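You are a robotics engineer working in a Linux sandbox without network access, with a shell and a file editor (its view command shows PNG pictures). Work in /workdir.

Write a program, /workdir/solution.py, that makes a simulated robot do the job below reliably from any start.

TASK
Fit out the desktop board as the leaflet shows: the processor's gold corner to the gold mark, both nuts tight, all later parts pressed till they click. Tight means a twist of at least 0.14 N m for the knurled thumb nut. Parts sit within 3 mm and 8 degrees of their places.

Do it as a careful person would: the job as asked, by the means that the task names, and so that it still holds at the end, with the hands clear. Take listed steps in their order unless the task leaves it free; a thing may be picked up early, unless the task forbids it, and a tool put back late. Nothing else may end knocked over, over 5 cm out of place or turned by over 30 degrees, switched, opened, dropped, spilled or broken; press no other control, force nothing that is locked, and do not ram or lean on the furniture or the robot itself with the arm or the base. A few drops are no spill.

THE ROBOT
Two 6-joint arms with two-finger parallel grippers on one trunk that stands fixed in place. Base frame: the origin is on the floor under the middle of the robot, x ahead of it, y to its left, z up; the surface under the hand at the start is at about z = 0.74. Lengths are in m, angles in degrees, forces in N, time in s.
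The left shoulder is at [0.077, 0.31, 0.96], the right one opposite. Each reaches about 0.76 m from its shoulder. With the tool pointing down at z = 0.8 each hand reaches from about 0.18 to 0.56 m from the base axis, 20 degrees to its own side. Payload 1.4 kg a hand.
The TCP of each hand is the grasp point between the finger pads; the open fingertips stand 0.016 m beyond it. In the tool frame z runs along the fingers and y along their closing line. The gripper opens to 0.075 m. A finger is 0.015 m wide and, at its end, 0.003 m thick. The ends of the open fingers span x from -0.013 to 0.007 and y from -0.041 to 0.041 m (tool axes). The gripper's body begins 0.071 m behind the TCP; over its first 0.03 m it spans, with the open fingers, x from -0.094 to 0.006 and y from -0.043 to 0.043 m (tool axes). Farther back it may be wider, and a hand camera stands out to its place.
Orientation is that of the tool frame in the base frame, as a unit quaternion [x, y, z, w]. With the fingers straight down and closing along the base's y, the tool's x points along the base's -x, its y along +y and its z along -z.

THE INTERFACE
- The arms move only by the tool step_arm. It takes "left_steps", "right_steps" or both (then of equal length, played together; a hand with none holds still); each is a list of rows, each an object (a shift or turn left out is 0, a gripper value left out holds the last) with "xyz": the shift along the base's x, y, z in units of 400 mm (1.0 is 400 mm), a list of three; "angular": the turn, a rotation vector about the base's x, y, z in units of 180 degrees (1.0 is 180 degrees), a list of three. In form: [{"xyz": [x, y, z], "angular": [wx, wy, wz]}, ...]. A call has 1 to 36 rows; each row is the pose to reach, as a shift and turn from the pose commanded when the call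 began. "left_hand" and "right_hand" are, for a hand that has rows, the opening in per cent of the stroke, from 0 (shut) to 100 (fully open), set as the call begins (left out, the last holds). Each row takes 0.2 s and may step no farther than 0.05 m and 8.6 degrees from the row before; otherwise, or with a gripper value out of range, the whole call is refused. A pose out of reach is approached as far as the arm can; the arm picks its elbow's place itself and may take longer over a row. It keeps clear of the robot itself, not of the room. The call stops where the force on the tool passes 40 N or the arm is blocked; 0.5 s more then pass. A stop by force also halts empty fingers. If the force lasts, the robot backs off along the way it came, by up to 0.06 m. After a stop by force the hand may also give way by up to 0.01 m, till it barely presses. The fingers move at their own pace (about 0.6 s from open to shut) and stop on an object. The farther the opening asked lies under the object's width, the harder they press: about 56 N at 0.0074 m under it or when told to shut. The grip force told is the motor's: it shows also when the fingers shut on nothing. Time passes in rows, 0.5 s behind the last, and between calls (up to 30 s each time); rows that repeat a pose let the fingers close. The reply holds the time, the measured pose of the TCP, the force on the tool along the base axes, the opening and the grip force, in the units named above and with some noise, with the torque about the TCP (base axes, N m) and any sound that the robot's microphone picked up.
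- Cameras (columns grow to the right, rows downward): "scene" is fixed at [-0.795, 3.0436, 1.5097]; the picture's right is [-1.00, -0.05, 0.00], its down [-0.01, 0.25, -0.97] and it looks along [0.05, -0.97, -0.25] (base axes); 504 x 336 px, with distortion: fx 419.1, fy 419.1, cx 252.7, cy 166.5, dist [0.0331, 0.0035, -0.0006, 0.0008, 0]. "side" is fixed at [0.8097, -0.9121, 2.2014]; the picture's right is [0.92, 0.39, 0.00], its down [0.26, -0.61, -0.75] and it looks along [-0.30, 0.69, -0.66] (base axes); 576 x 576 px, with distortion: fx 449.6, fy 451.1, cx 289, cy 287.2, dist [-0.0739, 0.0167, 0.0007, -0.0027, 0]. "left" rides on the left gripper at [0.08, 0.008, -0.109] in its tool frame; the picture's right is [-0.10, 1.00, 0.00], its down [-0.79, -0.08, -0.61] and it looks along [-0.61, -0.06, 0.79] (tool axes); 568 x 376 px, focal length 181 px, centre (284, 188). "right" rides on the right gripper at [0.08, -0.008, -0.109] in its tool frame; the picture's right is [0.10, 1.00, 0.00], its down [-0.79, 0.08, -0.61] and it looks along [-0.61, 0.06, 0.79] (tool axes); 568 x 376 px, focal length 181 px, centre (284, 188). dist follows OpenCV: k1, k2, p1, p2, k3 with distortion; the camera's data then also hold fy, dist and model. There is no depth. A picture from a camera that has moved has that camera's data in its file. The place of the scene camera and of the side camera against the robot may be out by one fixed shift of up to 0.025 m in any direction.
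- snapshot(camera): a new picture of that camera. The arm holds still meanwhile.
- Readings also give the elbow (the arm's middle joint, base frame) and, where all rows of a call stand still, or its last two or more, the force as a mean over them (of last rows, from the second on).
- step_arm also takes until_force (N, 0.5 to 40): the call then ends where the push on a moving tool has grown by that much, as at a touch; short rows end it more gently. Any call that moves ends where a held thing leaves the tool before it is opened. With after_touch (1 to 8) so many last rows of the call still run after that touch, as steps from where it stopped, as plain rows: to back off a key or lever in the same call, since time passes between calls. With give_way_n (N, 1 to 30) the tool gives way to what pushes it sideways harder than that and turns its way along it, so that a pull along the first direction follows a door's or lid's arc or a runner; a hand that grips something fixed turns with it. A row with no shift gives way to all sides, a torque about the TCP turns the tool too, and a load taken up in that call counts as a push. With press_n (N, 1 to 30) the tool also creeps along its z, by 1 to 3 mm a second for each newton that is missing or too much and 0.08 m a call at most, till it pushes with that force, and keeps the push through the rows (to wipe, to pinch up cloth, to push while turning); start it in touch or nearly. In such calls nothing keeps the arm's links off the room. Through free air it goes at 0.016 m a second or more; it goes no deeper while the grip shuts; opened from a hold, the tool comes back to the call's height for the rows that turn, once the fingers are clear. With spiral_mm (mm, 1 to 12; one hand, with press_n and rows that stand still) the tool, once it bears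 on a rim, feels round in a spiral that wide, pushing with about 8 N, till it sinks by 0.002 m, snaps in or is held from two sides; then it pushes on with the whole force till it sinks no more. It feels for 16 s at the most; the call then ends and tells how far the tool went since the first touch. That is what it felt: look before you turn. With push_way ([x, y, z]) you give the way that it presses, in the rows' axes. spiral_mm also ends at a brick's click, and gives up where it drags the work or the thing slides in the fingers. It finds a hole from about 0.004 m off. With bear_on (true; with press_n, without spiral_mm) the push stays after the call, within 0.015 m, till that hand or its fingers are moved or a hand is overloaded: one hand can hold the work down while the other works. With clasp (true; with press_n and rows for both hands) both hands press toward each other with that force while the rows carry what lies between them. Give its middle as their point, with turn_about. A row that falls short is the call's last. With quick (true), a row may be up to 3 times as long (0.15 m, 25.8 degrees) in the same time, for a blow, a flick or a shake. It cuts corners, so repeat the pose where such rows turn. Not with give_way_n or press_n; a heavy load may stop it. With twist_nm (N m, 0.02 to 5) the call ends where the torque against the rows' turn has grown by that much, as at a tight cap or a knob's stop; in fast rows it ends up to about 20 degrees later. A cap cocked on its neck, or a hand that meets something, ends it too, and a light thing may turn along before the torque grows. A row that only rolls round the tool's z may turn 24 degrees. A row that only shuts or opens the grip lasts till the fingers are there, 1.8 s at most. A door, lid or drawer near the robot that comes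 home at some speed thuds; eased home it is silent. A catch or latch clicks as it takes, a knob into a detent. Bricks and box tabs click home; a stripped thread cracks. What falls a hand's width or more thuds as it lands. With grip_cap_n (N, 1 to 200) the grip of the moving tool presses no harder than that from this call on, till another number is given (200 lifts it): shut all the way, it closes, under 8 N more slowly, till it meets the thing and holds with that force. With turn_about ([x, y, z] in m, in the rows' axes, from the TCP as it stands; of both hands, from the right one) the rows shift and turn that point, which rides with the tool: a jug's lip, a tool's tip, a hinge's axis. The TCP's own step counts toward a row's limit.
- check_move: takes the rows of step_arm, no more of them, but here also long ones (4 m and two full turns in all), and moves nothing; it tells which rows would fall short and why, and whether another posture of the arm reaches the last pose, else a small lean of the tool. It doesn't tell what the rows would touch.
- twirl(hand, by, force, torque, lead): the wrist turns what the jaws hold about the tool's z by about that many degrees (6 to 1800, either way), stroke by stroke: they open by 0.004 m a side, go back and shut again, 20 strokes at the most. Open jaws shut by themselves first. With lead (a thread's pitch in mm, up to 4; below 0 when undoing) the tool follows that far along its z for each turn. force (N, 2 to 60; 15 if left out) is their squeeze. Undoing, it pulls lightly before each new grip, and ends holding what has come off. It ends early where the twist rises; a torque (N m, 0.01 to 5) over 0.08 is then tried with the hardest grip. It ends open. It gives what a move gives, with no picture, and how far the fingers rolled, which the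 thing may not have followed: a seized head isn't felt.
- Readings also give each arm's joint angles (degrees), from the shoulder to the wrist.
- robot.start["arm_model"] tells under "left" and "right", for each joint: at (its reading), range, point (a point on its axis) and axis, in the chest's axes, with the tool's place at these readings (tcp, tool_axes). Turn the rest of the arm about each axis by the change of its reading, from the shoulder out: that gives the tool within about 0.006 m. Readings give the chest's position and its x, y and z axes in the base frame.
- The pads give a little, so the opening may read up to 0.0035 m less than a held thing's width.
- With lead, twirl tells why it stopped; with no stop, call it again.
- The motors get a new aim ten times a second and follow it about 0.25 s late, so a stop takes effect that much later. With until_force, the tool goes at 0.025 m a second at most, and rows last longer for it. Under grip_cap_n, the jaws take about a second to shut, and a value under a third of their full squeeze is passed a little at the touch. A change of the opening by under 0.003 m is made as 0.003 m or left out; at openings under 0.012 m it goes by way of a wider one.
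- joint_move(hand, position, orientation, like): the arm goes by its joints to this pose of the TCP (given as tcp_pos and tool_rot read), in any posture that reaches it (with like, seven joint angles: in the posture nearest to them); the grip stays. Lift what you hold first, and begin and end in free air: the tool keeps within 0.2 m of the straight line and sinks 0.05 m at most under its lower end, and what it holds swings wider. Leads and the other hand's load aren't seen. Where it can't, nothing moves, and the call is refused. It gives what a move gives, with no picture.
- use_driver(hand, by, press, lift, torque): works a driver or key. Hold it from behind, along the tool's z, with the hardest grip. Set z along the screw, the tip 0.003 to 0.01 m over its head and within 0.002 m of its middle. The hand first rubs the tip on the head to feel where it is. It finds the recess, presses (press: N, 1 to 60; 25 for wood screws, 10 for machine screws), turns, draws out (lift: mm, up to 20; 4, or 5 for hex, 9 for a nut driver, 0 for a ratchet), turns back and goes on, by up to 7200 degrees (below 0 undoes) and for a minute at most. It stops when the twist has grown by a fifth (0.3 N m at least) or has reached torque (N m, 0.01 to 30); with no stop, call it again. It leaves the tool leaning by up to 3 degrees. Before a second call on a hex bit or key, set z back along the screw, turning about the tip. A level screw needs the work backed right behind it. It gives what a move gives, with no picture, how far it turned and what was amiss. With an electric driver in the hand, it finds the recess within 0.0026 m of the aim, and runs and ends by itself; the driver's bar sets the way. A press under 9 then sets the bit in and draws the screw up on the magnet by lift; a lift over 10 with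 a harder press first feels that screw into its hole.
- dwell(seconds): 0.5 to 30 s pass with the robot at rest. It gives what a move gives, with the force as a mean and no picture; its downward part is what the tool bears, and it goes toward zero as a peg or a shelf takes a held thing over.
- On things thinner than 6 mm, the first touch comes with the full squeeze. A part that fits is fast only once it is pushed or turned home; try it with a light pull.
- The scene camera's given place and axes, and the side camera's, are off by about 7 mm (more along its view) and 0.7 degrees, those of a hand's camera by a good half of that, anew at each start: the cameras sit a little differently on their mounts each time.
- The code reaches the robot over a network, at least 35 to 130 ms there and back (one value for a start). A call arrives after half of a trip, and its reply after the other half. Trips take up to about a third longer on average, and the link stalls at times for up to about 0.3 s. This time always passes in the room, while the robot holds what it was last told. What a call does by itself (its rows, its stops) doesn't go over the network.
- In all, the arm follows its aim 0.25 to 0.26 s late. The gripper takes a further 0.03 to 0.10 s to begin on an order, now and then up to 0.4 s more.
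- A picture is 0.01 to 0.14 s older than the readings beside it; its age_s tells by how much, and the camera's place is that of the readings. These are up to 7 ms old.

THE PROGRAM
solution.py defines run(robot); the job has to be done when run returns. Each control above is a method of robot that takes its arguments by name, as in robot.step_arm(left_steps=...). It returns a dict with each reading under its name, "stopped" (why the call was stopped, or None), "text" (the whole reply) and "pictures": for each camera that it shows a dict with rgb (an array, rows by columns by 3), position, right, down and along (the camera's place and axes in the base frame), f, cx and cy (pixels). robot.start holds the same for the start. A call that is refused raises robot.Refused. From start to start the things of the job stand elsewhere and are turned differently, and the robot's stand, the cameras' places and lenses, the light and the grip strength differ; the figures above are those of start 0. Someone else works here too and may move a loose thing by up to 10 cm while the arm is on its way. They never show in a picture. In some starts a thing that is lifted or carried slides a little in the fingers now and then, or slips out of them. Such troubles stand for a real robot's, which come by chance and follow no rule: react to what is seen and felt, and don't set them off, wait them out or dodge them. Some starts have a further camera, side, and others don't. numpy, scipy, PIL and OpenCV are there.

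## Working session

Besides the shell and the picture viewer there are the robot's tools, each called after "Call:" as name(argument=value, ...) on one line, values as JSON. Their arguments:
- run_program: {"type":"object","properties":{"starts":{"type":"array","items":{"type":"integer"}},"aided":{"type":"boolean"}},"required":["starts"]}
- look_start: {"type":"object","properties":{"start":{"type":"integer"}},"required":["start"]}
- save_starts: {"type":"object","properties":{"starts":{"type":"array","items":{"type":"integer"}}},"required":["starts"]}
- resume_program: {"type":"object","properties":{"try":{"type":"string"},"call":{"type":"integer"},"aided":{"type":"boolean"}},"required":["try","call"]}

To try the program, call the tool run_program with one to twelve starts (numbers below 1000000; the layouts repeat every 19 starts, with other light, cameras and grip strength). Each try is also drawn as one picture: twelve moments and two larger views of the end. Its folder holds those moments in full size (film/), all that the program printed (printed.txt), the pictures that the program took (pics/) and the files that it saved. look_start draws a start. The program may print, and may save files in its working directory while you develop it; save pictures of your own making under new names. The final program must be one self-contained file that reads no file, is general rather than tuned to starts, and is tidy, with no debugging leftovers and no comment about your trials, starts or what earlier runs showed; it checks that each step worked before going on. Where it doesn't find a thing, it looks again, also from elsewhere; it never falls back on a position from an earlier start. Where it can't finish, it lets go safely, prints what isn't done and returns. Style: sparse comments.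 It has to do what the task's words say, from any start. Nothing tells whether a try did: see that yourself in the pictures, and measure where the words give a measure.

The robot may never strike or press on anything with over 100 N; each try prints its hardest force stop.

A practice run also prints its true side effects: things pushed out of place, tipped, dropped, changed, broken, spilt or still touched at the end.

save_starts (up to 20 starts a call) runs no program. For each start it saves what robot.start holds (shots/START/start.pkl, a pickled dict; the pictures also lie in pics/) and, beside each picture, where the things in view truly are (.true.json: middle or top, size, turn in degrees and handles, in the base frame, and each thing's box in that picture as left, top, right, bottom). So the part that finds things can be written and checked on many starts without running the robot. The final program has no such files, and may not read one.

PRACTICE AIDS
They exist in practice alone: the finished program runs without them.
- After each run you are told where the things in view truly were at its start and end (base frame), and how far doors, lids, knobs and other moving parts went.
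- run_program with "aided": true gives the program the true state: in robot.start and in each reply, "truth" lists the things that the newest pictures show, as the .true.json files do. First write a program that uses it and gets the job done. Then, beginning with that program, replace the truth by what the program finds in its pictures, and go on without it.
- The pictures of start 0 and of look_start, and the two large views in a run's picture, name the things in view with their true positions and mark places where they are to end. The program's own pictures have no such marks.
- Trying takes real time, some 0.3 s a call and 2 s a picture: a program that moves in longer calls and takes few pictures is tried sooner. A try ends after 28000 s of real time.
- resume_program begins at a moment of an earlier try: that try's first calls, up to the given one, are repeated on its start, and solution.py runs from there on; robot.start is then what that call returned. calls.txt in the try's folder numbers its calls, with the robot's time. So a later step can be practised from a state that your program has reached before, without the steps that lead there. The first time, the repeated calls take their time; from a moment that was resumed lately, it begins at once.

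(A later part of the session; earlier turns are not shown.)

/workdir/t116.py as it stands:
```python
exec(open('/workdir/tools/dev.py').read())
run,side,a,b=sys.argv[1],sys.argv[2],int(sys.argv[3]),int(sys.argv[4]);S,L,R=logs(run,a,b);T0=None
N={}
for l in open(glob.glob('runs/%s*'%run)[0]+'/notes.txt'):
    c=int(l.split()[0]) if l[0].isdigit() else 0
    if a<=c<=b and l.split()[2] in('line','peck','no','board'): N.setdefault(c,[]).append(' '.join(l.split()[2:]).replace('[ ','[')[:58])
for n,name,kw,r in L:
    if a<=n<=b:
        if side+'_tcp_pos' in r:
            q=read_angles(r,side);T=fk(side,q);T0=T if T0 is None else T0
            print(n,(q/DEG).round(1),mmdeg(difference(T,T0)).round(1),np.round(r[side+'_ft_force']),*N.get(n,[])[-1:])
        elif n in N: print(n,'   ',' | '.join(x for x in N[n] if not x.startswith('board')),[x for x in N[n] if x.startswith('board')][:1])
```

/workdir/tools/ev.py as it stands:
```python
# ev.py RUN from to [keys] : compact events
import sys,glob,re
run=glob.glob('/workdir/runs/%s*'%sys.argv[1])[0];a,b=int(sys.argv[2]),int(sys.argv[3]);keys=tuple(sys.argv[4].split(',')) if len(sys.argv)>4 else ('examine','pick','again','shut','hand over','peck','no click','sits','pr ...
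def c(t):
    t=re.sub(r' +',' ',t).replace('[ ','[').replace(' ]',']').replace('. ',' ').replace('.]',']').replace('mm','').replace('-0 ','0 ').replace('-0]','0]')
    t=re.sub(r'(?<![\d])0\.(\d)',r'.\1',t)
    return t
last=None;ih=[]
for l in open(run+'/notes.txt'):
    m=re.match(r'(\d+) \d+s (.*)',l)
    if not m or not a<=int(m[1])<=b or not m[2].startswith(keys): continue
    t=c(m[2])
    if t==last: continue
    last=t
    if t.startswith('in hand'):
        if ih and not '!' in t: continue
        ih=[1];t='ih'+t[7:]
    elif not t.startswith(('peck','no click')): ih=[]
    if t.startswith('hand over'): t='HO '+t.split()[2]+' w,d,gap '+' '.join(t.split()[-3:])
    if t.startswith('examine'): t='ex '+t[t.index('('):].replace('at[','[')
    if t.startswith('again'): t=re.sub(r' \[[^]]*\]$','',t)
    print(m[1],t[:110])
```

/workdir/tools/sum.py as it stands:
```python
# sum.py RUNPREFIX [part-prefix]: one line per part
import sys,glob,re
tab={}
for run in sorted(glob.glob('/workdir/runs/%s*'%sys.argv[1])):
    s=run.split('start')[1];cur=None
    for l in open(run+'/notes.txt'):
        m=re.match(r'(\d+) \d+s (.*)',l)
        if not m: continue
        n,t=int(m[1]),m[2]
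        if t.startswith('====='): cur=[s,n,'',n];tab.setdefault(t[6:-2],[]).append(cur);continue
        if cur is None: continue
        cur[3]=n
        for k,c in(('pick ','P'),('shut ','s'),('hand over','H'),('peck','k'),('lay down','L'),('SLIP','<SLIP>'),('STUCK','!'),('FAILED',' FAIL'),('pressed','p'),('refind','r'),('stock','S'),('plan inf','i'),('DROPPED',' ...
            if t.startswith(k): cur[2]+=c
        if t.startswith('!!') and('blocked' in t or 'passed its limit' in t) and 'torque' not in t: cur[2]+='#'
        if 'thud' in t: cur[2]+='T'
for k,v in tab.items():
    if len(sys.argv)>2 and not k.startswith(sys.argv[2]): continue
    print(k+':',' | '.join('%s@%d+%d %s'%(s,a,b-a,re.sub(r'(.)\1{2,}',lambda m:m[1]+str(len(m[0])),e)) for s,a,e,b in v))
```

Call:
run_program(starts=[88,89,90,91,92,93,94,95,96,97,98], aided=true)

```text
start 88: the program ran to its end; ended at 1519 s after 702 calls; force stops 0; side effects: none; picture: runs/047_start88/film.png
truly, at the start (base frame, m): desktop processor middle [0.345, -0.243, 0.756], turned -90.0 degrees; socket frame middle [0.352, -0.37, 0.757], turned -90.0 degrees; finned cooler middle [0.553, -0.256, 0.757], turned 89.0 degrees; knurled thumb nut middle [0.651, 0.094, 0.752], turned -99.0 degrees; knurled thumb nut middle [0.342, -0.125, 0.752], turned 31.0 degrees; cooler fan middle [0.534, -0.41, 0.747], turned -166.0 degrees; red memory stick middle [0.388, 0.341, 0.763], turned -90.0 degrees; red memory stick middle [0.388, 0.295, 0.763], turned -90.0 degrees; stick drive middle [0.425, -0.259, 0.755], turned -90.0 degrees; drive heat sink middle [0.428, -0.369, 0.758], turned -90.0 degrees; long heat sink middle [0.633, -0.248, 0.747], turned 44.0 degrees; long heat sink middle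 [0.286, 0.083, 0.747], turned -85.0 degrees; square heat sink middle [0.501, 0.342, 0.752], turned 41.0 degrees; twin fan video card middle [0.6, 0.262, 0.781], turned -90.0 degrees; fast network card middle [0.439, 0.132, 0.751], turned 107.0 degrees; wireless module middle [0.698, 0.249, 0.744], turned 90.0 degrees
truly, at the end (base frame, m): desktop processor middle [0.464, -0.04, 0.76], turned -90.0 degrees; socket frame middle [0.464, -0.04, 0.758], turned -90.0 degrees; finned cooler middle [0.463, -0.04, 0.781], turned 90.0 degrees; knurled thumb nut middle [0.651, 0.094, 0.752], turned -99.0 degrees; knurled thumb nut middle [0.342, -0.125, 0.752], turned 31.0 degrees; cooler fan middle [0.463, -0.04, 0.802], turned 0.0 degrees; red memory stick middle [0.47, 0.081, 0.773], turned -90.0 degrees; red memory stick middle [0.47, 0.061, 0.773], turned -90.0 degrees; stick drive middle [0.526, -0.045, 0.758], turned -90.0 degrees; drive heat sink middle [0.526, -0.045, 0.766], turned -90.0 degrees; long heat sink middle [0.403, -0.007, 0.768], turned -90.0 degrees; long heat sink middle [0.403, -0.073, 0.768], turned 90.0 degrees; square heat sink middle [0.574, 0.013, 0.763], turned 0.0 degrees; clock cell middle [0.53, 0.025, 0.765], turned -90.0 degrees; twin fan video card middle [0.6, 0.261, 0.781], turned -90.0 degrees; fast network card middle [0.439, 0.132, 0.751], turned 107.0 degrees
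early /workdir/runs/047_start88
Trouble with the clock cell: the right arm met something on its way
proc:27 sock:33 cool:31 fan:31 squa:27 long:75 long:60 cloc:74 stic:52 driv:46 memo:33 memo:30 secu:75 buzz:61

start 89: the program ran to its end; ended at 1906 s after 738 calls; force stops 1, the hardest at 40 N; side effects: desktop wireless is still touched; picture: runs/047_start89/film.png
truly, at the start (base frame, m): desktop processor middle [0.371, -0.316, 0.756], turned -89.0 degrees; socket frame middle [0.38, -0.443, 0.757], turned -89.0 degrees; finned cooler middle [0.56, -0.34, 0.757], turned -68.0 degrees; knurled thumb nut middle [0.4, -0.154, 0.752], turned -123.0 degrees; knurled thumb nut middle [0.693, -0.289, 0.752], turned 83.0 degrees; cooler fan middle [0.719, -0.366, 0.747], turned 2.0 degrees; red memory stick middle [0.438, 0.291, 0.763], turned -90.0 degrees; red memory stick middle [0.438, 0.245, 0.763], turned -90.0 degrees; stick drive middle [0.451, -0.331, 0.755], turned -89.0 degrees; drive heat sink middle [0.456, -0.44, 0.758], turned -89.0 degrees; long heat sink middle [0.666, -0.479, 0.747], turned 81.0 degrees; long heat sink middle [0.601, 0.085, 0.747], turned 4.0 degrees; square heat sink middle [0.561, 0.327, 0.751], turned 11.0 degrees; twin fan video card middle [0.65, 0.212, 0.781], turned -90.0 degrees; fast network card middle [0.437, 0.082, 0.747], turned 178.0 degrees; wireless module middle [0.533, 0.069, 0.747], turned -134.0 degrees
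truly, at the end (base frame, m): desktop processor middle [0.371, -0.316, 0.756], turned -89.0 degrees; socket frame middle [0.38, -0.443, 0.757], turned -89.0 degrees; finned cooler middle [0.556, -0.391, 0.757], turned -67.0 degrees; knurled thumb nut middle [0.4, -0.154, 0.752], turned -123.0 degrees; knurled thumb nut middle [0.693, -0.289, 0.752], turned 83.0 degrees; cooler fan middle [0.719, -0.366, 0.747], turned 2.0 degrees; red memory stick middle [0.52, 0.031, 0.773], turned -90.0 degrees; red memory stick middle [0.52, 0.011, 0.773], turned -90.0 degrees; stick drive middle [0.451, -0.331, 0.755], turned -89.0 degrees; drive heat sink middle [0.456, -0.44, 0.758], turned -89.0 degrees; long heat sink middle [0.666, -0.479, 0.747], turned 81.0 degrees; long heat sink middle [0.601, 0.085, 0.747], turned 4.0 degrees; square heat sink middle [0.561, 0.328, 0.751], turned 11.0 degrees; clock cell middle [0.593, 0.129, 0.755], turned -90.0 degrees; twin fan video card middle [0.651, 0.212, 0.781], turned -90.0 degrees; fast network card middle [0.438, 0.082, 0.747], turned 178.0 degrees
late /workdir/runs/047_start89
Trouble with the security module: the security module could not be picked up
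Trouble with the buzzer: the buzzer could not be picked up
Trouble with the buzzer: the buzzer lies out of reach
Trouble with the buzzer: the buzzer lies out of reach
memo:31 memo:33 SECU:260 BUZZ:255 star:54 WIRE:57

start 90: the program ran to its end; ended at 1557 s after 739 calls; force stops 1, the hardest at 43 N; side effects: none; picture: runs/047_start90/film.png
truly, at the start (base frame, m): desktop processor middle [0.348, -0.312, 0.756], turned -92.0 degrees; socket frame middle [0.352, -0.439, 0.757], turned -92.0 degrees; finned cooler middle [0.52, -0.351, 0.757], turned -91.0 degrees; knurled thumb nut middle [0.647, -0.234, 0.752], turned 174.0 degrees; knurled thumb nut middle [0.653, -0.169, 0.752], turned -148.0 degrees; cooler fan middle [0.621, -0.468, 0.747], turned 29.0 degrees; red memory stick middle [0.41, 0.3, 0.763], turned -89.0 degrees; red memory stick middle [0.411, 0.254, 0.763], turned -89.0 degrees; stick drive middle [0.428, -0.33, 0.755], turned -92.0 degrees; drive heat sink middle [0.428, -0.44, 0.758], turned -92.0 degrees; long heat sink middle [0.769, -0.34, 0.747], turned 132.0 degrees; long heat sink middle [0.52, 0.338, 0.75], turned 45.0 degrees; square heat sink middle [0.649, 0.072, 0.75], turned 29.0 degrees; clock cell middle [0.566, 0.14, 0.755], turned -89.0 degrees; twin fan video card middle [0.623, 0.223, 0.781], turned -89.0 degrees; fast network card middle [0.398, 0.12, 0.751], turned -163.0 degrees
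truly, at the end (base frame, m): desktop processor middle [0.464, -0.09, 0.76], turned -90.0 degrees; socket frame middle [0.464, -0.09, 0.758], turned -90.0 degrees; finned cooler middle [0.463, -0.09, 0.781], turned -90.0 degrees; knurled thumb nut middle [0.647, -0.234, 0.752], turned 174.0 degrees; knurled thumb nut middle [0.653, -0.169, 0.752], turned -148.0 degrees; cooler fan middle [0.463, -0.09, 0.802], turned 90.0 degrees; red memory stick middle [0.47, 0.031, 0.773], turned -90.0 degrees; red memory stick middle [0.47, 0.011, 0.773], turned -90.0 degrees; stick drive middle [0.526, -0.095, 0.758], turned -90.0 degrees; drive heat sink middle [0.526, -0.095, 0.766], turned -90.0 degrees; long heat sink middle [0.768, -0.339, 0.747], turned 132.0 degrees; long heat sink middle [0.403, -0.057, 0.768], turned -90.0 degrees; square heat sink middle [0.574, -0.037, 0.763], turned 90.0 degrees; twin fan video card middle [0.624, 0.224, 0.781], turned -90.0 degrees; fast network card middle [0.398, 0.119, 0.751], turned -163.0 degrees; wireless module middle [0.514, 0.282, 0.749], turned 26.0 degrees
early /workdir/runs/047_start90
Trouble with the long heat sink: the long heat sink lies out of reach
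Trouble with the long heat sink: the long heat sink lies out of reach
Trouble with the long heat sink: the long heat sink lies out of reach
proc:30 sock:41 cool:32 fan:36 squa:75 long:118 LONG:110 cloc:53 stic:42 driv:37 memo:41 memo:31 secu:47

start 91: the program ran to its end; ended at 1218 s after 472 calls; force stops 1, the hardest at 40 N; side effects: none; picture: runs/047_start91/film.png
truly, at the start (base frame, m): desktop processor middle [0.397, -0.342, 0.756], turned -91.0 degrees; socket frame middle [0.402, -0.469, 0.757], turned -91.0 degrees; finned cooler middle [0.604, -0.304, 0.757], turned -79.0 degrees; knurled thumb nut middle [0.68, -0.327, 0.752], turned 172.0 degrees; knurled thumb nut middle [0.704, -0.079, 0.752], turned 113.0 degrees; cooler fan middle [0.613, -0.428, 0.747], turned -174.0 degrees; red memory stick middle [0.438, 0.291, 0.763], turned -90.0 degrees; red memory stick middle [0.438, 0.245, 0.763], turned -90.0 degrees; stick drive middle [0.477, -0.359, 0.755], turned -91.0 degrees; drive heat sink middle [0.478, -0.469, 0.758], turned -91.0 degrees; long heat sink middle [0.39, -0.113, 0.747], turned -79.0 degrees; long heat sink middle [0.783, 0.232, 0.747], turned -34.0 degrees; square heat sink middle [0.557, 0.282, 0.752], turned -20.0 degrees; twin fan video card middle [0.65, 0.212, 0.781], turned -90.0 degrees; fast network card middle [0.505, 0.118, 0.751], turned -142.0 degrees; wireless module middle [0.481, 0.336, 0.747], turned -16.0 degrees
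truly, at the end (base frame, m): desktop processor middle [0.397, -0.342, 0.756], turned -91.0 degrees; socket frame middle [0.402, -0.469, 0.757], turned -91.0 degrees; finned cooler middle [0.604, -0.304, 0.757], turned -79.0 degrees; knurled thumb nut middle [0.68, -0.327, 0.752], turned 172.0 degrees; knurled thumb nut middle [0.704, -0.079, 0.752], turned 113.0 degrees; cooler fan middle [0.613, -0.428, 0.747], turned -174.0 degrees; red memory stick middle [0.52, 0.031, 0.773], turned -90.0 degrees; red memory stick middle [0.52, 0.011, 0.773], turned -90.0 degrees; stick drive middle [0.477, -0.359, 0.755], turned -91.0 degrees; drive heat sink middle [0.478, -0.469, 0.758], turned -91.0 degrees; long heat sink middle [0.39, -0.113, 0.747], turned -79.0 degrees; long heat sink middle [0.783, 0.232, 0.747], turned -34.0 degrees; square heat sink middle [0.553, 0.283, 0.752], turned -21.0 degrees; clock cell middle [0.586, 0.13, 0.755], turned -91.0 degrees; twin fan video card middle [0.382, 0.018, 0.748], turned -88.0 degrees; fast network card middle [0.609, -0.158, 0.783], turned -89.0 degrees
late /workdir/runs/047_start91
Trouble with the security module: the security module lies out of reach
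Trouble with the security module: the security module lies out of reach
Trouble with the security module: the security module lies out of reach
Trouble with the buzzer: the buzzer was not found
Trouble with the video card: there is no way to get the video card to its place
Trouble with the video card: the video card lies out of reach
Trouble with the video card: the video card lies out of reach
memo:25 memo:22 SECU:9 buzz:159 star:48 wire:32 netw:54 VIDE:76

start 92: the program ran to its end; ended at 1573 s after 784 calls; force stops 3, the hardest at 48 N; side effects: none; picture: runs/047_start92/film.png
truly, at the start (base frame, m): desktop processor middle [0.366, -0.218, 0.756], turned -89.0 degrees; socket frame middle [0.374, -0.345, 0.757], turned -89.0 degrees; finned cooler middle [0.638, -0.205, 0.757], turned -114.0 degrees; knurled thumb nut middle [0.461, -0.12, 0.752], turned 130.0 degrees; knurled thumb nut middle [0.705, -0.079, 0.752], turned -44.0 degrees; cooler fan middle [0.723, -0.344, 0.747], turned -117.0 degrees; red memory stick middle [0.419, 0.378, 0.763], turned -86.0 degrees; red memory stick middle [0.422, 0.332, 0.763], turned -86.0 degrees; stick drive middle [0.446, -0.233, 0.755], turned -89.0 degrees; drive heat sink middle [0.45, -0.343, 0.758], turned -89.0 degrees; long heat sink middle [0.534, -0.304, 0.747], turned 1.0 degrees; long heat sink middle [0.406, 0.274, 0.752], turned 87.0 degrees; square heat sink middle [0.574, 0.389, 0.752], turned 36.0 degrees; twin fan video card middle [0.636, 0.312, 0.781], turned -86.0 degrees; fast network card middle [0.364, 0.163, 0.747], turned 97.0 degrees; wireless module middle [0.441, 0.227, 0.751], turned -19.0 degrees
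truly, at the end (base frame, m): desktop processor middle [0.514, 0.01, 0.76], turned -90.0 degrees; socket frame middle [0.514, 0.01, 0.758], turned -90.0 degrees; finned cooler middle [0.515, 0.011, 0.781], turned -90.0 degrees; knurled thumb nut middle [0.461, -0.12, 0.752], turned 130.0 degrees; knurled thumb nut middle [0.705, -0.079, 0.752], turned -44.0 degrees; cooler fan middle [0.515, 0.011, 0.802], turned -90.0 degrees; red memory stick middle [0.52, 0.131, 0.773], turned -90.0 degrees; red memory stick middle [0.52, 0.111, 0.773], turned -90.0 degrees; stick drive middle [0.576, 0.005, 0.758], turned -90.0 degrees; drive heat sink middle [0.576, 0.005, 0.766], turned -90.0 degrees; long heat sink middle [0.453, 0.043, 0.768], turned 90.0 degrees; long heat sink middle [0.453, -0.023, 0.768], turned 90.0 degrees; square heat sink middle [0.624, 0.063, 0.763], turned 0.0 degrees; clock cell middle [0.58, 0.075, 0.765], turned -90.0 degrees; twin fan video card middle [0.636, 0.312, 0.781], turned -86.0 degrees; fast network card middle [0.364, 0.163, 0.747], turned 96.0 degrees
early /workdir/runs/047_start92
proc:33 sock:32 cool:36 fan:35 squa:32 long:137 long:44 cloc:35 stic:46 driv:163 memo:112 memo:33

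start 93: the program ran to its end; ended at 1783 s after 697 calls; force stops 0; side effects: none; picture: runs/047_start93/film.png
truly, at the start (base frame, m): desktop processor middle [0.401, -0.369, 0.756], turned -91.0 degrees; socket frame middle [0.407, -0.496, 0.757], turned -91.0 degrees; finned cooler middle [0.572, -0.387, 0.757], turned -87.0 degrees; knurled thumb nut middle [0.397, -0.05, 0.752], turned -81.0 degrees; knurled thumb nut middle [0.569, -0.288, 0.752], turned 13.0 degrees; cooler fan middle [0.733, -0.416, 0.747], turned 78.0 degrees; red memory stick middle [0.438, 0.231, 0.763], turned -87.0 degrees; red memory stick middle [0.44, 0.185, 0.763], turned -87.0 degrees; stick drive middle [0.481, -0.386, 0.755], turned -91.0 degrees; drive heat sink middle [0.483, -0.496, 0.758], turned -91.0 degrees; long heat sink middle [0.675, -0.529, 0.747], turned -91.0 degrees; long heat sink middle [0.702, -0.055, 0.749], turned -89.0 degrees; square heat sink middle [0.557, 0.041, 0.752], turned 90.0 degrees; twin fan video card middle [0.654, 0.161, 0.781], turned -87.0 degrees; fast network card middle [0.598, 0.17, 0.75], turned -92.0 degrees; wireless module middle [0.348, 0.117, 0.747], turned 87.0 degrees
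truly, at the end (base frame, m): desktop processor middle [0.401, -0.369, 0.756], turned -91.0 degrees; socket frame middle [0.407, -0.496, 0.757], turned -91.0 degrees; finned cooler middle [0.572, -0.387, 0.757], turned -87.0 degrees; knurled thumb nut middle [0.397, -0.05, 0.752], turned -81.0 degrees; knurled thumb nut middle [0.569, -0.288, 0.752], turned 13.0 degrees; cooler fan middle [0.733, -0.416, 0.747], turned 78.0 degrees; red memory stick middle [0.52, -0.019, 0.773], turned -90.0 degrees; red memory stick middle [0.52, -0.039, 0.773], turned -90.0 degrees; stick drive middle [0.481, -0.386, 0.755], turned -91.0 degrees; drive heat sink middle [0.483, -0.496, 0.758], turned -91.0 degrees; long heat sink middle [0.675, -0.529, 0.747], turned -91.0 degrees; long heat sink middle [0.702, -0.055, 0.749], turned -89.0 degrees; square heat sink middle [0.553, 0.038, 0.752], turned 92.0 degrees; twin fan video card middle [0.379, -0.216, 0.748], turned -89.0 degrees; fast network card middle [0.609, -0.208, 0.783], turned -89.0 degrees; wireless module middle [0.62, -0.139, 0.772], turned -90.0 degrees
late /workdir/runs/047_start93
Trouble with the security module: the security module does not go into its place
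Trouble with the security module: there is no way to get the security module to its place
Trouble with the security module: there is no way to get the security module to its place
Trouble with the buzzer: the buzzer could not be picked up
Trouble with the buzzer: the buzzer lies out of reach
Trouble with the buzzer: the buzzer was not found
Trouble with the video card: the video card lies out of reach
Trouble with the video card: the video card lies out of reach
Trouble with the video card: the video card lies out of reach
memo:36 memo:29 SECU:96 BUZZ:228 star:80 wire:49 netw:50 VIDE:82

start 94: the program ran to its end; ended at 1780 s after 793 calls; force stops 3, the hardest at 52 N; side effects: none; picture: runs/047_start94/film.png
truly, at the start (base frame, m): desktop processor middle [0.382, -0.316, 0.756], turned -89.0 degrees; socket frame middle [0.391, -0.443, 0.757], turned -89.0 degrees; finned cooler middle [0.765, -0.46, 0.757], turned 68.0 degrees; knurled thumb nut middle [0.547, -0.292, 0.752], turned 28.0 degrees; knurled thumb nut middle [0.651, -0.27, 0.752], turned -3.0 degrees; cooler fan middle [0.646, -0.466, 0.747], turned -157.0 degrees; red memory stick middle [0.438, 0.291, 0.763], turned -90.0 degrees; red memory stick middle [0.438, 0.245, 0.763], turned -90.0 degrees; stick drive middle [0.462, -0.33, 0.755], turned -89.0 degrees; drive heat sink middle [0.467, -0.44, 0.758], turned -89.0 degrees; long heat sink middle [0.623, -0.381, 0.747], turned 164.0 degrees; long heat sink middle [0.753, 0.216, 0.747], turned 128.0 degrees; square heat sink middle [0.537, 0.283, 0.752], turned 177.0 degrees; twin fan video card middle [0.651, 0.211, 0.781], turned -90.0 degrees; fast network card middle [0.373, -0.089, 0.745], turned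 -113.0 degrees; wireless module middle [0.545, 0.105, 0.75], turned -30.0 degrees
truly, at the end (base frame, m): 
early /workdir/runs/047_start94
Trouble with the cooler: the cooler lies out of reach
proc:25 sock:31 cool:95 FAN:260 squa:108 long:67 LONG:155

start 95: the program ran to its end; ended at 1645 s after 729 calls; force stops 1, the hardest at 48 N; side effects: none; picture: runs/047_start95/film.png
truly, at the start (base frame, m): desktop processor middle [0.407, -0.19, 0.756], turned -89.0 degrees; socket frame middle [0.417, -0.317, 0.757], turned -89.0 degrees; finned cooler middle [0.392, -0.056, 0.757], turned -97.0 degrees; knurled thumb nut middle [0.735, -0.017, 0.752], turned -45.0 degrees; knurled thumb nut middle [0.62, -0.183, 0.752], turned -167.0 degrees; cooler fan middle [0.595, -0.271, 0.747], turned 56.0 degrees; red memory stick middle [0.435, 0.401, 0.763], turned -91.0 degrees; red memory stick middle [0.435, 0.355, 0.763], turned -91.0 degrees; stick drive middle [0.488, -0.204, 0.755], turned -89.0 degrees; drive heat sink middle [0.493, -0.314, 0.758], turned -89.0 degrees; long heat sink middle [0.702, -0.185, 0.747], turned 73.0 degrees; long heat sink middle [0.376, 0.062, 0.747], turned 50.0 degrees; square heat sink middle [0.712, 0.308, 0.747], turned 173.0 degrees; twin fan video card middle [0.647, 0.318, 0.781], turned -91.0 degrees; fast network card middle [0.44, 0.233, 0.75], turned -141.0 degrees; wireless module middle [0.422, 0.147, 0.747], turned 1.0 degrees
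truly, at the end (base frame, m): desktop processor middle [0.408, -0.19, 0.756], turned -89.0 degrees; socket frame middle [0.418, -0.317, 0.757], turned -89.0 degrees; finned cooler middle [0.392, -0.056, 0.757], turned -97.0 degrees; knurled thumb nut middle [0.735, -0.017, 0.752], turned -45.0 degrees; knurled thumb nut middle [0.62, -0.183, 0.752], turned -167.0 degrees; cooler fan middle [0.595, -0.271, 0.747], turned 56.0 degrees; red memory stick middle [0.52, 0.131, 0.773], turned -90.0 degrees; red memory stick middle [0.52, 0.111, 0.773], turned -90.0 degrees; stick drive middle [0.488, -0.204, 0.755], turned -89.0 degrees; drive heat sink middle [0.493, -0.314, 0.758], turned -89.0 degrees; long heat sink middle [0.702, -0.185, 0.747], turned 73.0 degrees; long heat sink middle [0.376, 0.062, 0.747], turned 50.0 degrees; square heat sink middle [0.712, 0.308, 0.747], turned 173.0 degrees; clock cell middle [0.602, 0.236, 0.755], turned -93.0 degrees; twin fan video card middle [0.601, -0.383, 0.751], turned -30.0 degrees; fast network card middle [0.609, -0.058, 0.783], turned -89.0 degrees
late /workdir/runs/047_start95
Trouble with the wireless module: the left arm finds no free way
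The right hand cannot let go: the left arm finds no free way
The right hand cannot let go: the left arm finds no free way
Trouble with the wireless module: the left arm finds no free way
The right hand cannot let go: the left arm finds no free way
The right hand cannot let go: the left arm finds no free way
Trouble with the wireless module: the left arm finds no free way
The right hand cannot let go: the left arm finds no free way
The right hand cannot let go: the left arm finds no free way
Trouble with the video card: the video card does not go into its place
Trouble with the video card: the video card lies out of reach
Trouble with the video card: the video card lies out of reach
memo:27 memo:37 secu:62 buzz:212 star:51 WIRE:84 netw:43 VIDE:154

start 96: the program ran to its end; ended at 1517 s after 817 calls; force stops 6, the hardest at 46 N; side effects: none; picture: runs/047_start96/film.png
truly, at the start (base frame, m): desktop processor middle [0.404, -0.282, 0.756], turned -93.0 degrees; socket frame middle [0.404, -0.409, 0.757], turned -93.0 degrees; finned cooler middle [0.572, -0.335, 0.757], turned -87.0 degrees; knurled thumb nut middle [0.698, -0.263, 0.752], turned -160.0 degrees; knurled thumb nut middle [0.363, -0.155, 0.752], turned -63.0 degrees; cooler fan middle [0.742, -0.361, 0.747], turned 123.0 degrees; red memory stick middle [0.428, 0.293, 0.763], turned -93.0 degrees; red memory stick middle [0.425, 0.248, 0.763], turned -93.0 degrees; stick drive middle [0.483, -0.302, 0.755], turned -93.0 degrees; drive heat sink middle [0.48, -0.412, 0.758], turned -93.0 degrees; long heat sink middle [0.585, -0.241, 0.747], turned 30.0 degrees; long heat sink middle [0.362, -0.002, 0.747], turned -30.0 degrees; square heat sink middle [0.573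, 0.325, 0.75], turned 84.0 degrees; twin fan video card middle [0.635, 0.201, 0.781], turned -93.0 degrees; fast network card middle [0.443, 0.335, 0.747], turned -175.0 degrees; wireless module middle [0.353, -0.077, 0.744], turned -29.0 degrees
truly, at the end (base frame, m): desktop processor middle [0.514, -0.09, 0.76], turned -90.0 degrees; socket frame middle [0.514, -0.09, 0.758], turned -90.0 degrees; finned cooler middle [0.513, -0.09, 0.781], turned -90.0 degrees; knurled thumb nut middle [0.698, -0.263, 0.752], turned -160.0 degrees; knurled thumb nut middle [0.363, -0.155, 0.752], turned -63.0 degrees; cooler fan middle [0.513, -0.09, 0.802], turned 180.0 degrees; red memory stick middle [0.428, 0.293, 0.763], turned -93.0 degrees; red memory stick middle [0.425, 0.247, 0.763], turned -93.0 degrees; stick drive middle [0.483, -0.302, 0.755], turned -93.0 degrees; drive heat sink middle [0.48, -0.412, 0.758], turned -93.0 degrees; long heat sink middle [0.453, -0.123, 0.768], turned 90.0 degrees; long heat sink middle [0.329, 0.17, 0.751], turned -27.0 degrees; square heat sink middle [0.624, -0.037, 0.763], turned -179.0 degrees; clock cell middle [0.58, -0.025, 0.765], turned 90.0 degrees; twin fan video card middle [0.635, 0.201, 0.781], turned -93.0 degrees; fast network card middle [0.443, 0.335, 0.747], turned -175.0 degrees
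early /workdir/runs/047_start96
Trouble with the clock cell: there is no way to get the clock cell to its place
proc:34 sock:33 cool:32 fan:46 squa:59 LONG:260 long:40 CLOC:260

start 97: the program ran to its end; ended at 1216 s after 572 calls; force stops 2, the hardest at 46 N; side effects: none; picture: runs/047_start97/film.png
truly, at the start (base frame, m): desktop processor middle [0.405, -0.244, 0.756], turned -87.0 degrees; socket frame middle [0.419, -0.37, 0.757], turned -87.0 degrees; finned cooler middle [0.639, -0.193, 0.757], turned 88.0 degrees; knurled thumb nut middle [0.603, -0.346, 0.752], turned 35.0 degrees; cooler fan middle [0.778, -0.393, 0.747], turned -141.0 degrees; red memory stick middle [0.397, 0.347, 0.763], turned -89.0 degrees; red memory stick middle [0.397, 0.301, 0.763], turned -89.0 degrees; stick drive middle [0.486, -0.255, 0.755], turned -87.0 degrees; drive heat sink middle [0.495, -0.365, 0.758], turned -87.0 degrees; long heat sink middle [0.637, -0.406, 0.747], turned 20.0 degrees; long heat sink middle [0.282, 0.268, 0.747], turned 92.0 degrees; square heat sink middle [0.609, 0.147, 0.75], turned -164.0 degrees; twin fan video card middle [0.611, 0.271, 0.781], turned -89.0 degrees; fast network card middle [0.47, 0.263, 0.753], turned -13.0 degrees; wireless module middle [0.321, 0.066, 0.744], turned -88.0 degrees; security module middle [0.317, 0.131, 0.744], turned 108.0 degrees
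truly, at the end (base frame, m): desktop processor middle [0.405, -0.244, 0.756], turned -87.0 degrees; socket frame middle [0.419, -0.37, 0.757], turned -87.0 degrees; finned cooler middle [0.639, -0.193, 0.757], turned 88.0 degrees; knurled thumb nut middle [0.666, 0.084, 0.752], turned 16.0 degrees; knurled thumb nut middle [0.603, -0.346, 0.752], turned 35.0 degrees; cooler fan middle [0.778, -0.393, 0.747], turned -141.0 degrees; red memory stick middle [0.47, 0.081, 0.773], turned -90.0 degrees; red memory stick middle [0.47, 0.061, 0.773], turned -90.0 degrees; stick drive middle [0.486, -0.255, 0.755], turned -87.0 degrees; drive heat sink middle [0.495, -0.365, 0.758], turned -87.0 degrees; long heat sink middle [0.637, -0.406, 0.747], turned 20.0 degrees; long heat sink middle [0.282, 0.268, 0.747], turned 92.0 degrees; square heat sink middle [0.61, 0.146, 0.75], turned -168.0 degrees; clock cell middle [0.557, 0.187, 0.755], turned -90.0 degrees; twin fan video card middle [0.613, -0.068, 0.791], turned -90.0 degrees; fast network card middle [0.559, -0.108, 0.783], turned -89.0 degrees
late /workdir/runs/047_start97
Trouble with the security module: the right arm finds no free way
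memo:29 memo:38 secu:60 buzz:147 star:42 wire:35 netw:67 vide:107

start 98: the program ran to its end; ended at 1588 s after 790 calls; force stops 1, the hardest at 40 N; side effects: desktop buzzer is still touched; desktop buzzer does not stay where it was left; picture: runs/047_start98/film.png
truly, at the start (base frame, m): desktop processor middle [0.337, -0.31, 0.756], turned -89.0 degrees; socket frame middle [0.346, -0.437, 0.757], turned -89.0 degrees; finned cooler middle [0.541, -0.313, 0.757], turned -93.0 degrees; knurled thumb nut middle [0.713, -0.474, 0.752], turned -158.0 degrees; knurled thumb nut middle [0.613, -0.233, 0.752], turned 138.0 degrees; cooler fan middle [0.683, -0.307, 0.747], turned -86.0 degrees; red memory stick middle [0.386, 0.301, 0.763], turned -91.0 degrees; red memory stick middle [0.385, 0.255, 0.763], turned -91.0 degrees; stick drive middle [0.417, -0.325, 0.755], turned -89.0 degrees; drive heat sink middle [0.422, -0.435, 0.758], turned -89.0 degrees; long heat sink middle [0.519, -0.443, 0.747], turned 168.0 degrees; long heat sink middle [0.336, -0.034, 0.747], turned 72.0 degrees; square heat sink middle [0.651, 0.3, 0.747], turned 95.0 degrees; twin fan video card middle [0.597, 0.219, 0.781], turned -91.0 degrees; fast network card middle [0.326, 0.056, 0.745], turned -162.0 degrees; wireless module middle [0.462, 0.12, 0.749], turned -34.0 degrees
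truly, at the end (base frame, m): desktop processor middle [0.464, -0.09, 0.76], turned -90.0 degrees; socket frame middle [0.464, -0.09, 0.758], turned -90.0 degrees; finned cooler middle [0.463, -0.089, 0.781], turned 90.0 degrees; knurled thumb nut middle [0.713, -0.474, 0.752], turned -158.0 degrees; knurled thumb nut middle [0.613, -0.233, 0.752], turned 138.0 degrees; cooler fan middle [0.463, -0.089, 0.802], turned 0.0 degrees; red memory stick middle [0.47, 0.031, 0.773], turned -90.0 degrees; red memory stick middle [0.47, 0.011, 0.773], turned -90.0 degrees; stick drive middle [0.526, -0.095, 0.758], turned -90.0 degrees; drive heat sink middle [0.416, -0.434, 0.758], turned -89.0 degrees; long heat sink middle [0.403, -0.057, 0.768], turned -90.0 degrees; long heat sink middle [0.403, -0.123, 0.768], turned 90.0 degrees; square heat sink middle [0.574, -0.037, 0.763], turned 90.0 degrees; twin fan video card middle [0.598, 0.219, 0.781], turned -91.0 degrees; fast network card middle [0.326, 0.056, 0.745], turned -162.0 degrees; wireless module middle [0.462, 0.12, 0.749], turned -33.0 degrees
early /workdir/runs/047_start98
Trouble with the square heat sink: the square heat sink does not go into its place
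Trouble with the drive heat sink: the right arm finds no free way
Trouble with the drive heat sink: the right arm finds no free way
Trouble with the drive heat sink: the right arm finds no free way
proc:38 sock:28 cool:28 fan:34 squa:234 long:70 long:53 cloc:34 stic:38 DRIV:0 memo:29 memo:47 secu:37 BUZZ:68
```

```bash
cd /workdir; awk 'NR%3==0' v/mem.txt | tr '\n' ';'; echo; python3 tools/sum.py 047; cat runs/047*/notes.txt | grep " sink [0-9]" | grep -v "====" | awk '{d=$5-$4; if($4>0.1){n++; if($5<0.5*$4) s++}} END{print n,s}'
```

```text
12:26 1450 4.81;12:32 763 3.43;12:38 701 2.01;12:44 680 1.22;12:50 700 1.10;12:56 619 1.38;13:02 984 0.91;13:08 1256 1.50;13:14 1965 0.71;
processor: 88@47+27 Psk | 90@46+30 Psk | 92@46+33 Psk | 94@46+25 Psk | 96@47+34 Psk | 98@52+38 Psk
socket frame: 88@74+33 Psk | 90@76+41 Psk | 92@79+32 Psk | 94@71+31 Psk | 96@81+33 Psk | 98@90+28 Psk
cooler: 88@107+31 Psk | 90@117+32 Psk | 92@111+36 Psk | 94@102+95 i!DriDriDPs<SLIP>rrPsk | 96@114+32 Psk | 98@118+28 Psk
fan: 88@138+31 Psk | 90@149+36 Psk | 92@147+35 Psk | 94@197+266 PsHsk##n#3p#3pPPsk#nk#n#3p#3pPPs FAILL | 96@146+46 iDPsk | 98@146+34 Psk
square heat sink: 88@169+27 Psk | 90@185+75 PPsk##n#p | 92@182+32 Psk# | 94@463+108 PsLP7sLPsk# | 96@192+59 PsLPsk# | 98@180+234 PsLPsk##nk##nk##nk##n!LPsk
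long heat sink: 88@196+75 PsLPPsHsk | 88@271+60 PsHsk | 90@260+118 PsHsk3nknp | 90@378+110 iDriDriDriDriDriDri!i!i! FAIL | 92@214+137 Psk#nk#nk#nk#nk | 92@351+44 PsHsk | 94@571+67 PsHsk#nk | 94@638+155 iDiDrriDr4S4rr TIME | 96@251+266 Psk#nk#nk#nk#nk#nk#nk#nk#nk#n FAILL | 96@517+40 PsHsk | 98@414+70 PsLPsknp | 98@484+53 PsLPsk#
clock cell: 88@331+74 Ps!LPPsk | 90@488+53 PsPsk | 92@395+35 Psk | 96@557+260 PsPPsHsH3!LPsk##n#4p#4pPsk##n#3 FAIL | 98@537+34 Ps
stick drive: 88@405+52 Pskp | 90@541+42 Pskp | 92@430+46 Pskp | 98@571+38 Pskp
drive heat sink: 88@457+46 Psk | 90@583+37 Psk | 92@476+163 PsLPr5S3rSSPsk | 98@609+0 !3 FAIL
memory stick: 88@503+33 Psk | 88@536+30 Psk# | 89@48+31 Psk | 89@79+33 Psk | 90@620+41 Psk# | 90@661+31 Ps | 91@47+25 Psk | 91@72+22 Ps | 92@639+112 Psk#n#3p#3pPsk | 92@751+33 Psk | 93@47+36 Psk | 93@83+29 Psk | 95@53+27 Psk | 95@80+37 Psk | 97@47+29 Psk | 97@76+38 Psk | 98@609+29 Psk | 98@638+47 Psk#
security module: 88@566+75 P3sHsk##np | 89@112+260 iDiPsLiPiPsLiPsLiPsLiPsL!r3SSrSSiPsLiPsLiPsLiPsLiP#s FAIL | 90@692+47 PsHsk | 91@94+9 i!i!i! FAIL | 93@112+96 PsHs!LPs!LPsH!L FAIL | 95@117+62 PsHsHsk# | 97@114+60 PP!PsHsk | 98@685+37 Psk#
buzzer: 88@641+61 PsLPsk# | 89@372+255 PsLrPsLP7!r8Pi!PsPsrriPiPiPri! FAIL | 91@103+159 PsLr12!rrSSPsk# | 93@208+228 PsLP7!r11i!r12! FAIL | 95@179+212 r5PsLr5PsLPsk5##np | 97@174+147 PsLPsLPsLPsknk##nk##np | 98@722+68 PsLPrPsLPs TIME
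start button: 89@627+54 PsHsk | 91@262+48 PsHHsk | 93@436+80 iDrPsHsHsk | 95@391+51 PsHsHsk | 97@321+42 PsHsk
wireless module: 89@681+57 PsHsHsHsH TIME | 91@310+32 PsHs | 93@516+49 PsHs | 95@442+90 PPsHsHsHsHsHs!9 FAILL | 97@363+35 PsHs
network card: 91@342+54 PsHsk | 93@565+50 PsHsk | 95@532+43 PsHsk | 97@398+67 PsHsk
video card: 91@396+76 Ps!LPsLiPsLiP#sLi!iPsLi! FAIL | 93@615+82 PsLiPsLi!PsLiPsLi!i! FAIL | 95@575+154 PsHsk#n!LiPsLiPsLiPsLiPsLi!i! FAIL | 97@465+107 PsHsk#nk#n#p
208 6
```

```bash
cd /workdir && K='pick,peck,no click,!!,sits,pressed,next'; python3 tools/ev.py 047_start96 251 400 $K | cut -c1-120; echo; python3 tools/ev.py 047_start92 214 351 $K | cut -c1-120
```

```text
254 pick long heat sink left at[360 -4 763] z[.41 .51 -.76] y[.86 -.49 .14] 56.0 67.2 16.0
291 peck 2.4 [-.3 .4 3 .5 1.6 .5] 3.9 E(0 0 0 t2/0)
300 no click None [.5 -.3 2.6 1.1 0 -.2] 2.9 E(1 -1 -1 t1/1)
308 peck 2.6 [1.4 1.1 1.8 .4 -2.2 1.8] 2.9 E(1 1 -2 t2/1)
317 no click None [3 -1 3 1 -3 1] 2.8 E(2 -1 0 t3/1)
325 peck 1.0 [-1.5 .3 2.7 -.5 -.4 -1] 3.2 E(1 0 -1 t1/2)
334 no click None [.4 -1.2 4.1 -.9 -2.5 -.4] 3.1 E(1 -1 1 t3/1)
345 peck 2.8 [.7 -.5 2.6 .3 -.5 1.1] 2.8 E(1 -1 0 t1/1)
354 no click None [2.1 -.3 3 .1 -2.6 1.1] 2.3 E(2 0 1 t3/1)
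368 peck 2.6 [2.9 -5.1 3.8 .6 -3.1 -.2] 2.9 E(1 0 0 t3/2)
377 no click None [3.8 -6.1 3.5 .5 -4.5 -.2] 2.6 E(2 0 0 t5/1)

217 pick long heat sink right at[535 -312 760] z[-.02 .64 -.77] y[1 .02 -.01] 56.0 72.0 13.9
246 peck 1.6 [2.6 5.2 3.4 .6 -2.7 .2] 4.4 E(-1 0 -1 t3/2)
255 no click None [3.5 5.4 3.9 -.4 -2.6 0] 4.5 E(0 -1 0 t3/3)
270 peck 1.6 [1.8 1.4 3.3 .9 -1 0] 4.1 E(-1 -2 -1 t1/2)
279 no click None [6 5.4 3.6 .7 -5 -2.1] 4.0 E(2 0 0 t5/4)
299 peck -.1 [.1 .5 1.4 -.6 -1.7 0] 1.8 E(-1 0 -1 t2/1)
308 no click None [.5 .3 2.2 -.8 -3.2 .3] 2.3 E(-1 -1 0 t3/3)
326 peck 1.6 [.6 5.5 3.3 0 -1.6 -.1] 4.6 E(-1 -1 -1 t2/1)
335 no click None [4.4 8 3.4 .8 -2.7 .7] 5.1 E(2 0 -1 t3/2)
347 peck -.6 [.1 .3 1.6 -.8 .6 -.5] 1.9 E(-1 0 0 t1/1)
```

```bash
cd /workdir && ./n.sh 047_start92 222 256 | grep -v "^[0-9]* board" | cut -c1-120 | uniq; python3 t116.py 047_start92 right 236 256 | grep -v "^[0-9]*   " | cut -c1-110; python3 tools/shots.py 047_start92 4 4 241 246 255 299 2>&1 | tail -2; grep -n "^def long_sink" -A6 src/c_models.py; grep -n "109" src/c_models.py
```

```text
222 again 0.69/0.93/1.0! [-4.6 -1.7 -0.5 -1.5 -0.8 -0.6] E(-2 -3 -0 t88/90) [0.64 0.89 0.63]
223 arrive [1.2 0.5 0.7]mm
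224 shut 55.0mm [56.]mm 60
226 in hand 0.50/0.74/1.0 [-0.6 -0.1 0. 0. -2.4 0.4]
226 next [2.69] 2.69 False False
228 watch at[527 189 837] z[0.22 -0.5 -0.84] y[0.44 0.82 -0.37]
231 in hand 0.42/0.62/1.0 [0.2 -0.1 -0.6 -0.1 1.3 0.4]
232 line up [-0.8 -1.3]mm 2.0mm 0.00
233 line up [0.1 -0.9]mm 4.1mm 0.00
235 in hand 0.40/0.54/0.9 [-0.1 -1.2 0.1 -0.8 1. -0.2]
235 line up [-0.6 -0.7]mm 3.5mm 0.00
236 line up [0.5 -0.8]mm 3.4mm 0.00
238 in hand 0.40/0.67/0.9 [0.1 -1.8 0.1 -0.1 1.5 0.6]
238 line up [-0.1 -1.2]mm 3.4mm 0.00
239 line up [-0.9 -1.4]mm 4.8mm 0.00
240 line up [-0.6 -0.3]mm 3.6mm 0.00
242 in hand 0.34/0.55/0.9 [-0.2 -1.2 0.3 -0.9 0.1 0.6]
242 line up [0.6 0.2]mm 3.7mm 0.00
243 sink 0.54 0.59 1.43
246 in hand 0.25/0.56/1.0 [-0.2 0.3 0.1 -0.1 -0.8 0.3]
246 peck 1.6mm [2.6 5.2 3.4 0.6 -2.7 0.2] 4.4mm E(-1 0 -1 t3/2)
247 push 15 0
248 push 22 0
249 !! stopped in row 5 (right hand): the arm was blocked
251 push 29 0
255 in hand 0.29/0.52/0.9 [-0.8 0.2 0.4 0.4 0.4 -0.5]
255 no click None [3.5 5.4 3.9 -0.4 -2.6 -0. ] 4.5mm E(-0 -1 -0 t3/3)
236 [ 51.3  44.8  10.8  -4.9 -36.   41.2] [0. 0. 0. 0. 0. 0.] [-5. -6.  3.] line up [0.5 -0.8]mm 3.4mm 0.00
239 [ 51.4  44.5  11.5  -5.9 -36.   39.8] [-0.7  0.3  1.2 -0.5 -0.5  1. ] [-5. -6.  2.] line up [-0.9 -1.4]mm 
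240 [ 51.4  44.8  11.1  -5.6 -35.9  40. ] [-0.6  1.   0.1 -0.5 -0.3  1. ] [-5. -6.  3.] line up [-0.6 -0.3]mm 
243 [ 51.5  45.4  10.9  -5.9 -36.   40. ] [-0.8  1.7 -3.3 -0.6 -0.3  1. ] [-4. -5.  6.]
244 [ 51.5  45.8  11.   -7.1 -35.5  40. ] [-0.6  4.7 -5.7  0.1 -0.4  1.4] [-3. -2. 13.]
247 [ 51.5  45.8  11.3  -7.7 -35.8  40. ] [ 0.2  4.3 -5.   0.2 -0.8  1.2] [-5. -5. 10.]
248 [ 51.7  45.8  11.9  -9.  -36.2  39.8] [ 0.   4.6 -5.3  0.4 -1.5  1.2] [-6. -6. 11.]
249 [ 52.1  45.6  13.8 -12.4 -37.1  39.3] [-1.1  4.4 -5.6  0.9 -3.1  1.3] [-2. -3.  5.]
250 [ 52.2  45.5  13.7 -12.5 -37.5  39.2] [-0.8  5.1 -3.6  0.8 -3.5  1.2] [-3. -3.  5.]
251 [ 52.2  45.4  13.7 -12.4 -37.7  39.2] [-0.2  4.6 -2.8  0.8 -3.6  1. ] [-1. -1.  1.]
252 [ 51.8  45.9  11.6  -8.4 -36.5  40. ] [-0.3  4.8 -5.3  0.2 -1.4  1. ] [-6. -5.  9.]
253 [ 51.9  45.7  11.5  -8.3 -36.8  40. ] [ 0.2  4.9 -3.5  0.1 -1.7  0.9] [-3. -3.  4.]
256 [ 52.1  44.   11.4  -6.4 -36.7  40. ] [-1.7  5.9  7.5  0.1 -1.5  1.1] [-1. -2. -4.]
111:def long_sink_outline():
112-    return [box(14, 56, (0, 9.7), GREY), box(14, 56, (9.7, 24), np.multiply(GREY, 0.7))]
113-
114-
115:def long_sink():
116-    return [box(14, 56, (0, 9.7), GREY)] + [box(14, 1.1, (9.7, 24), GREY, (0, y)) for y in np.linspace(-27.45, 27.45, 14)]
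117-
118-
119-def cell():
120-    return [disc((0, 10), 20, 3.2, SILVER, axis=0, sides=20)]
121-
38:        solids += tray((-109, y), (14.6, 56.6), 1.8, 1, 3.5, BLACK, 26)
```

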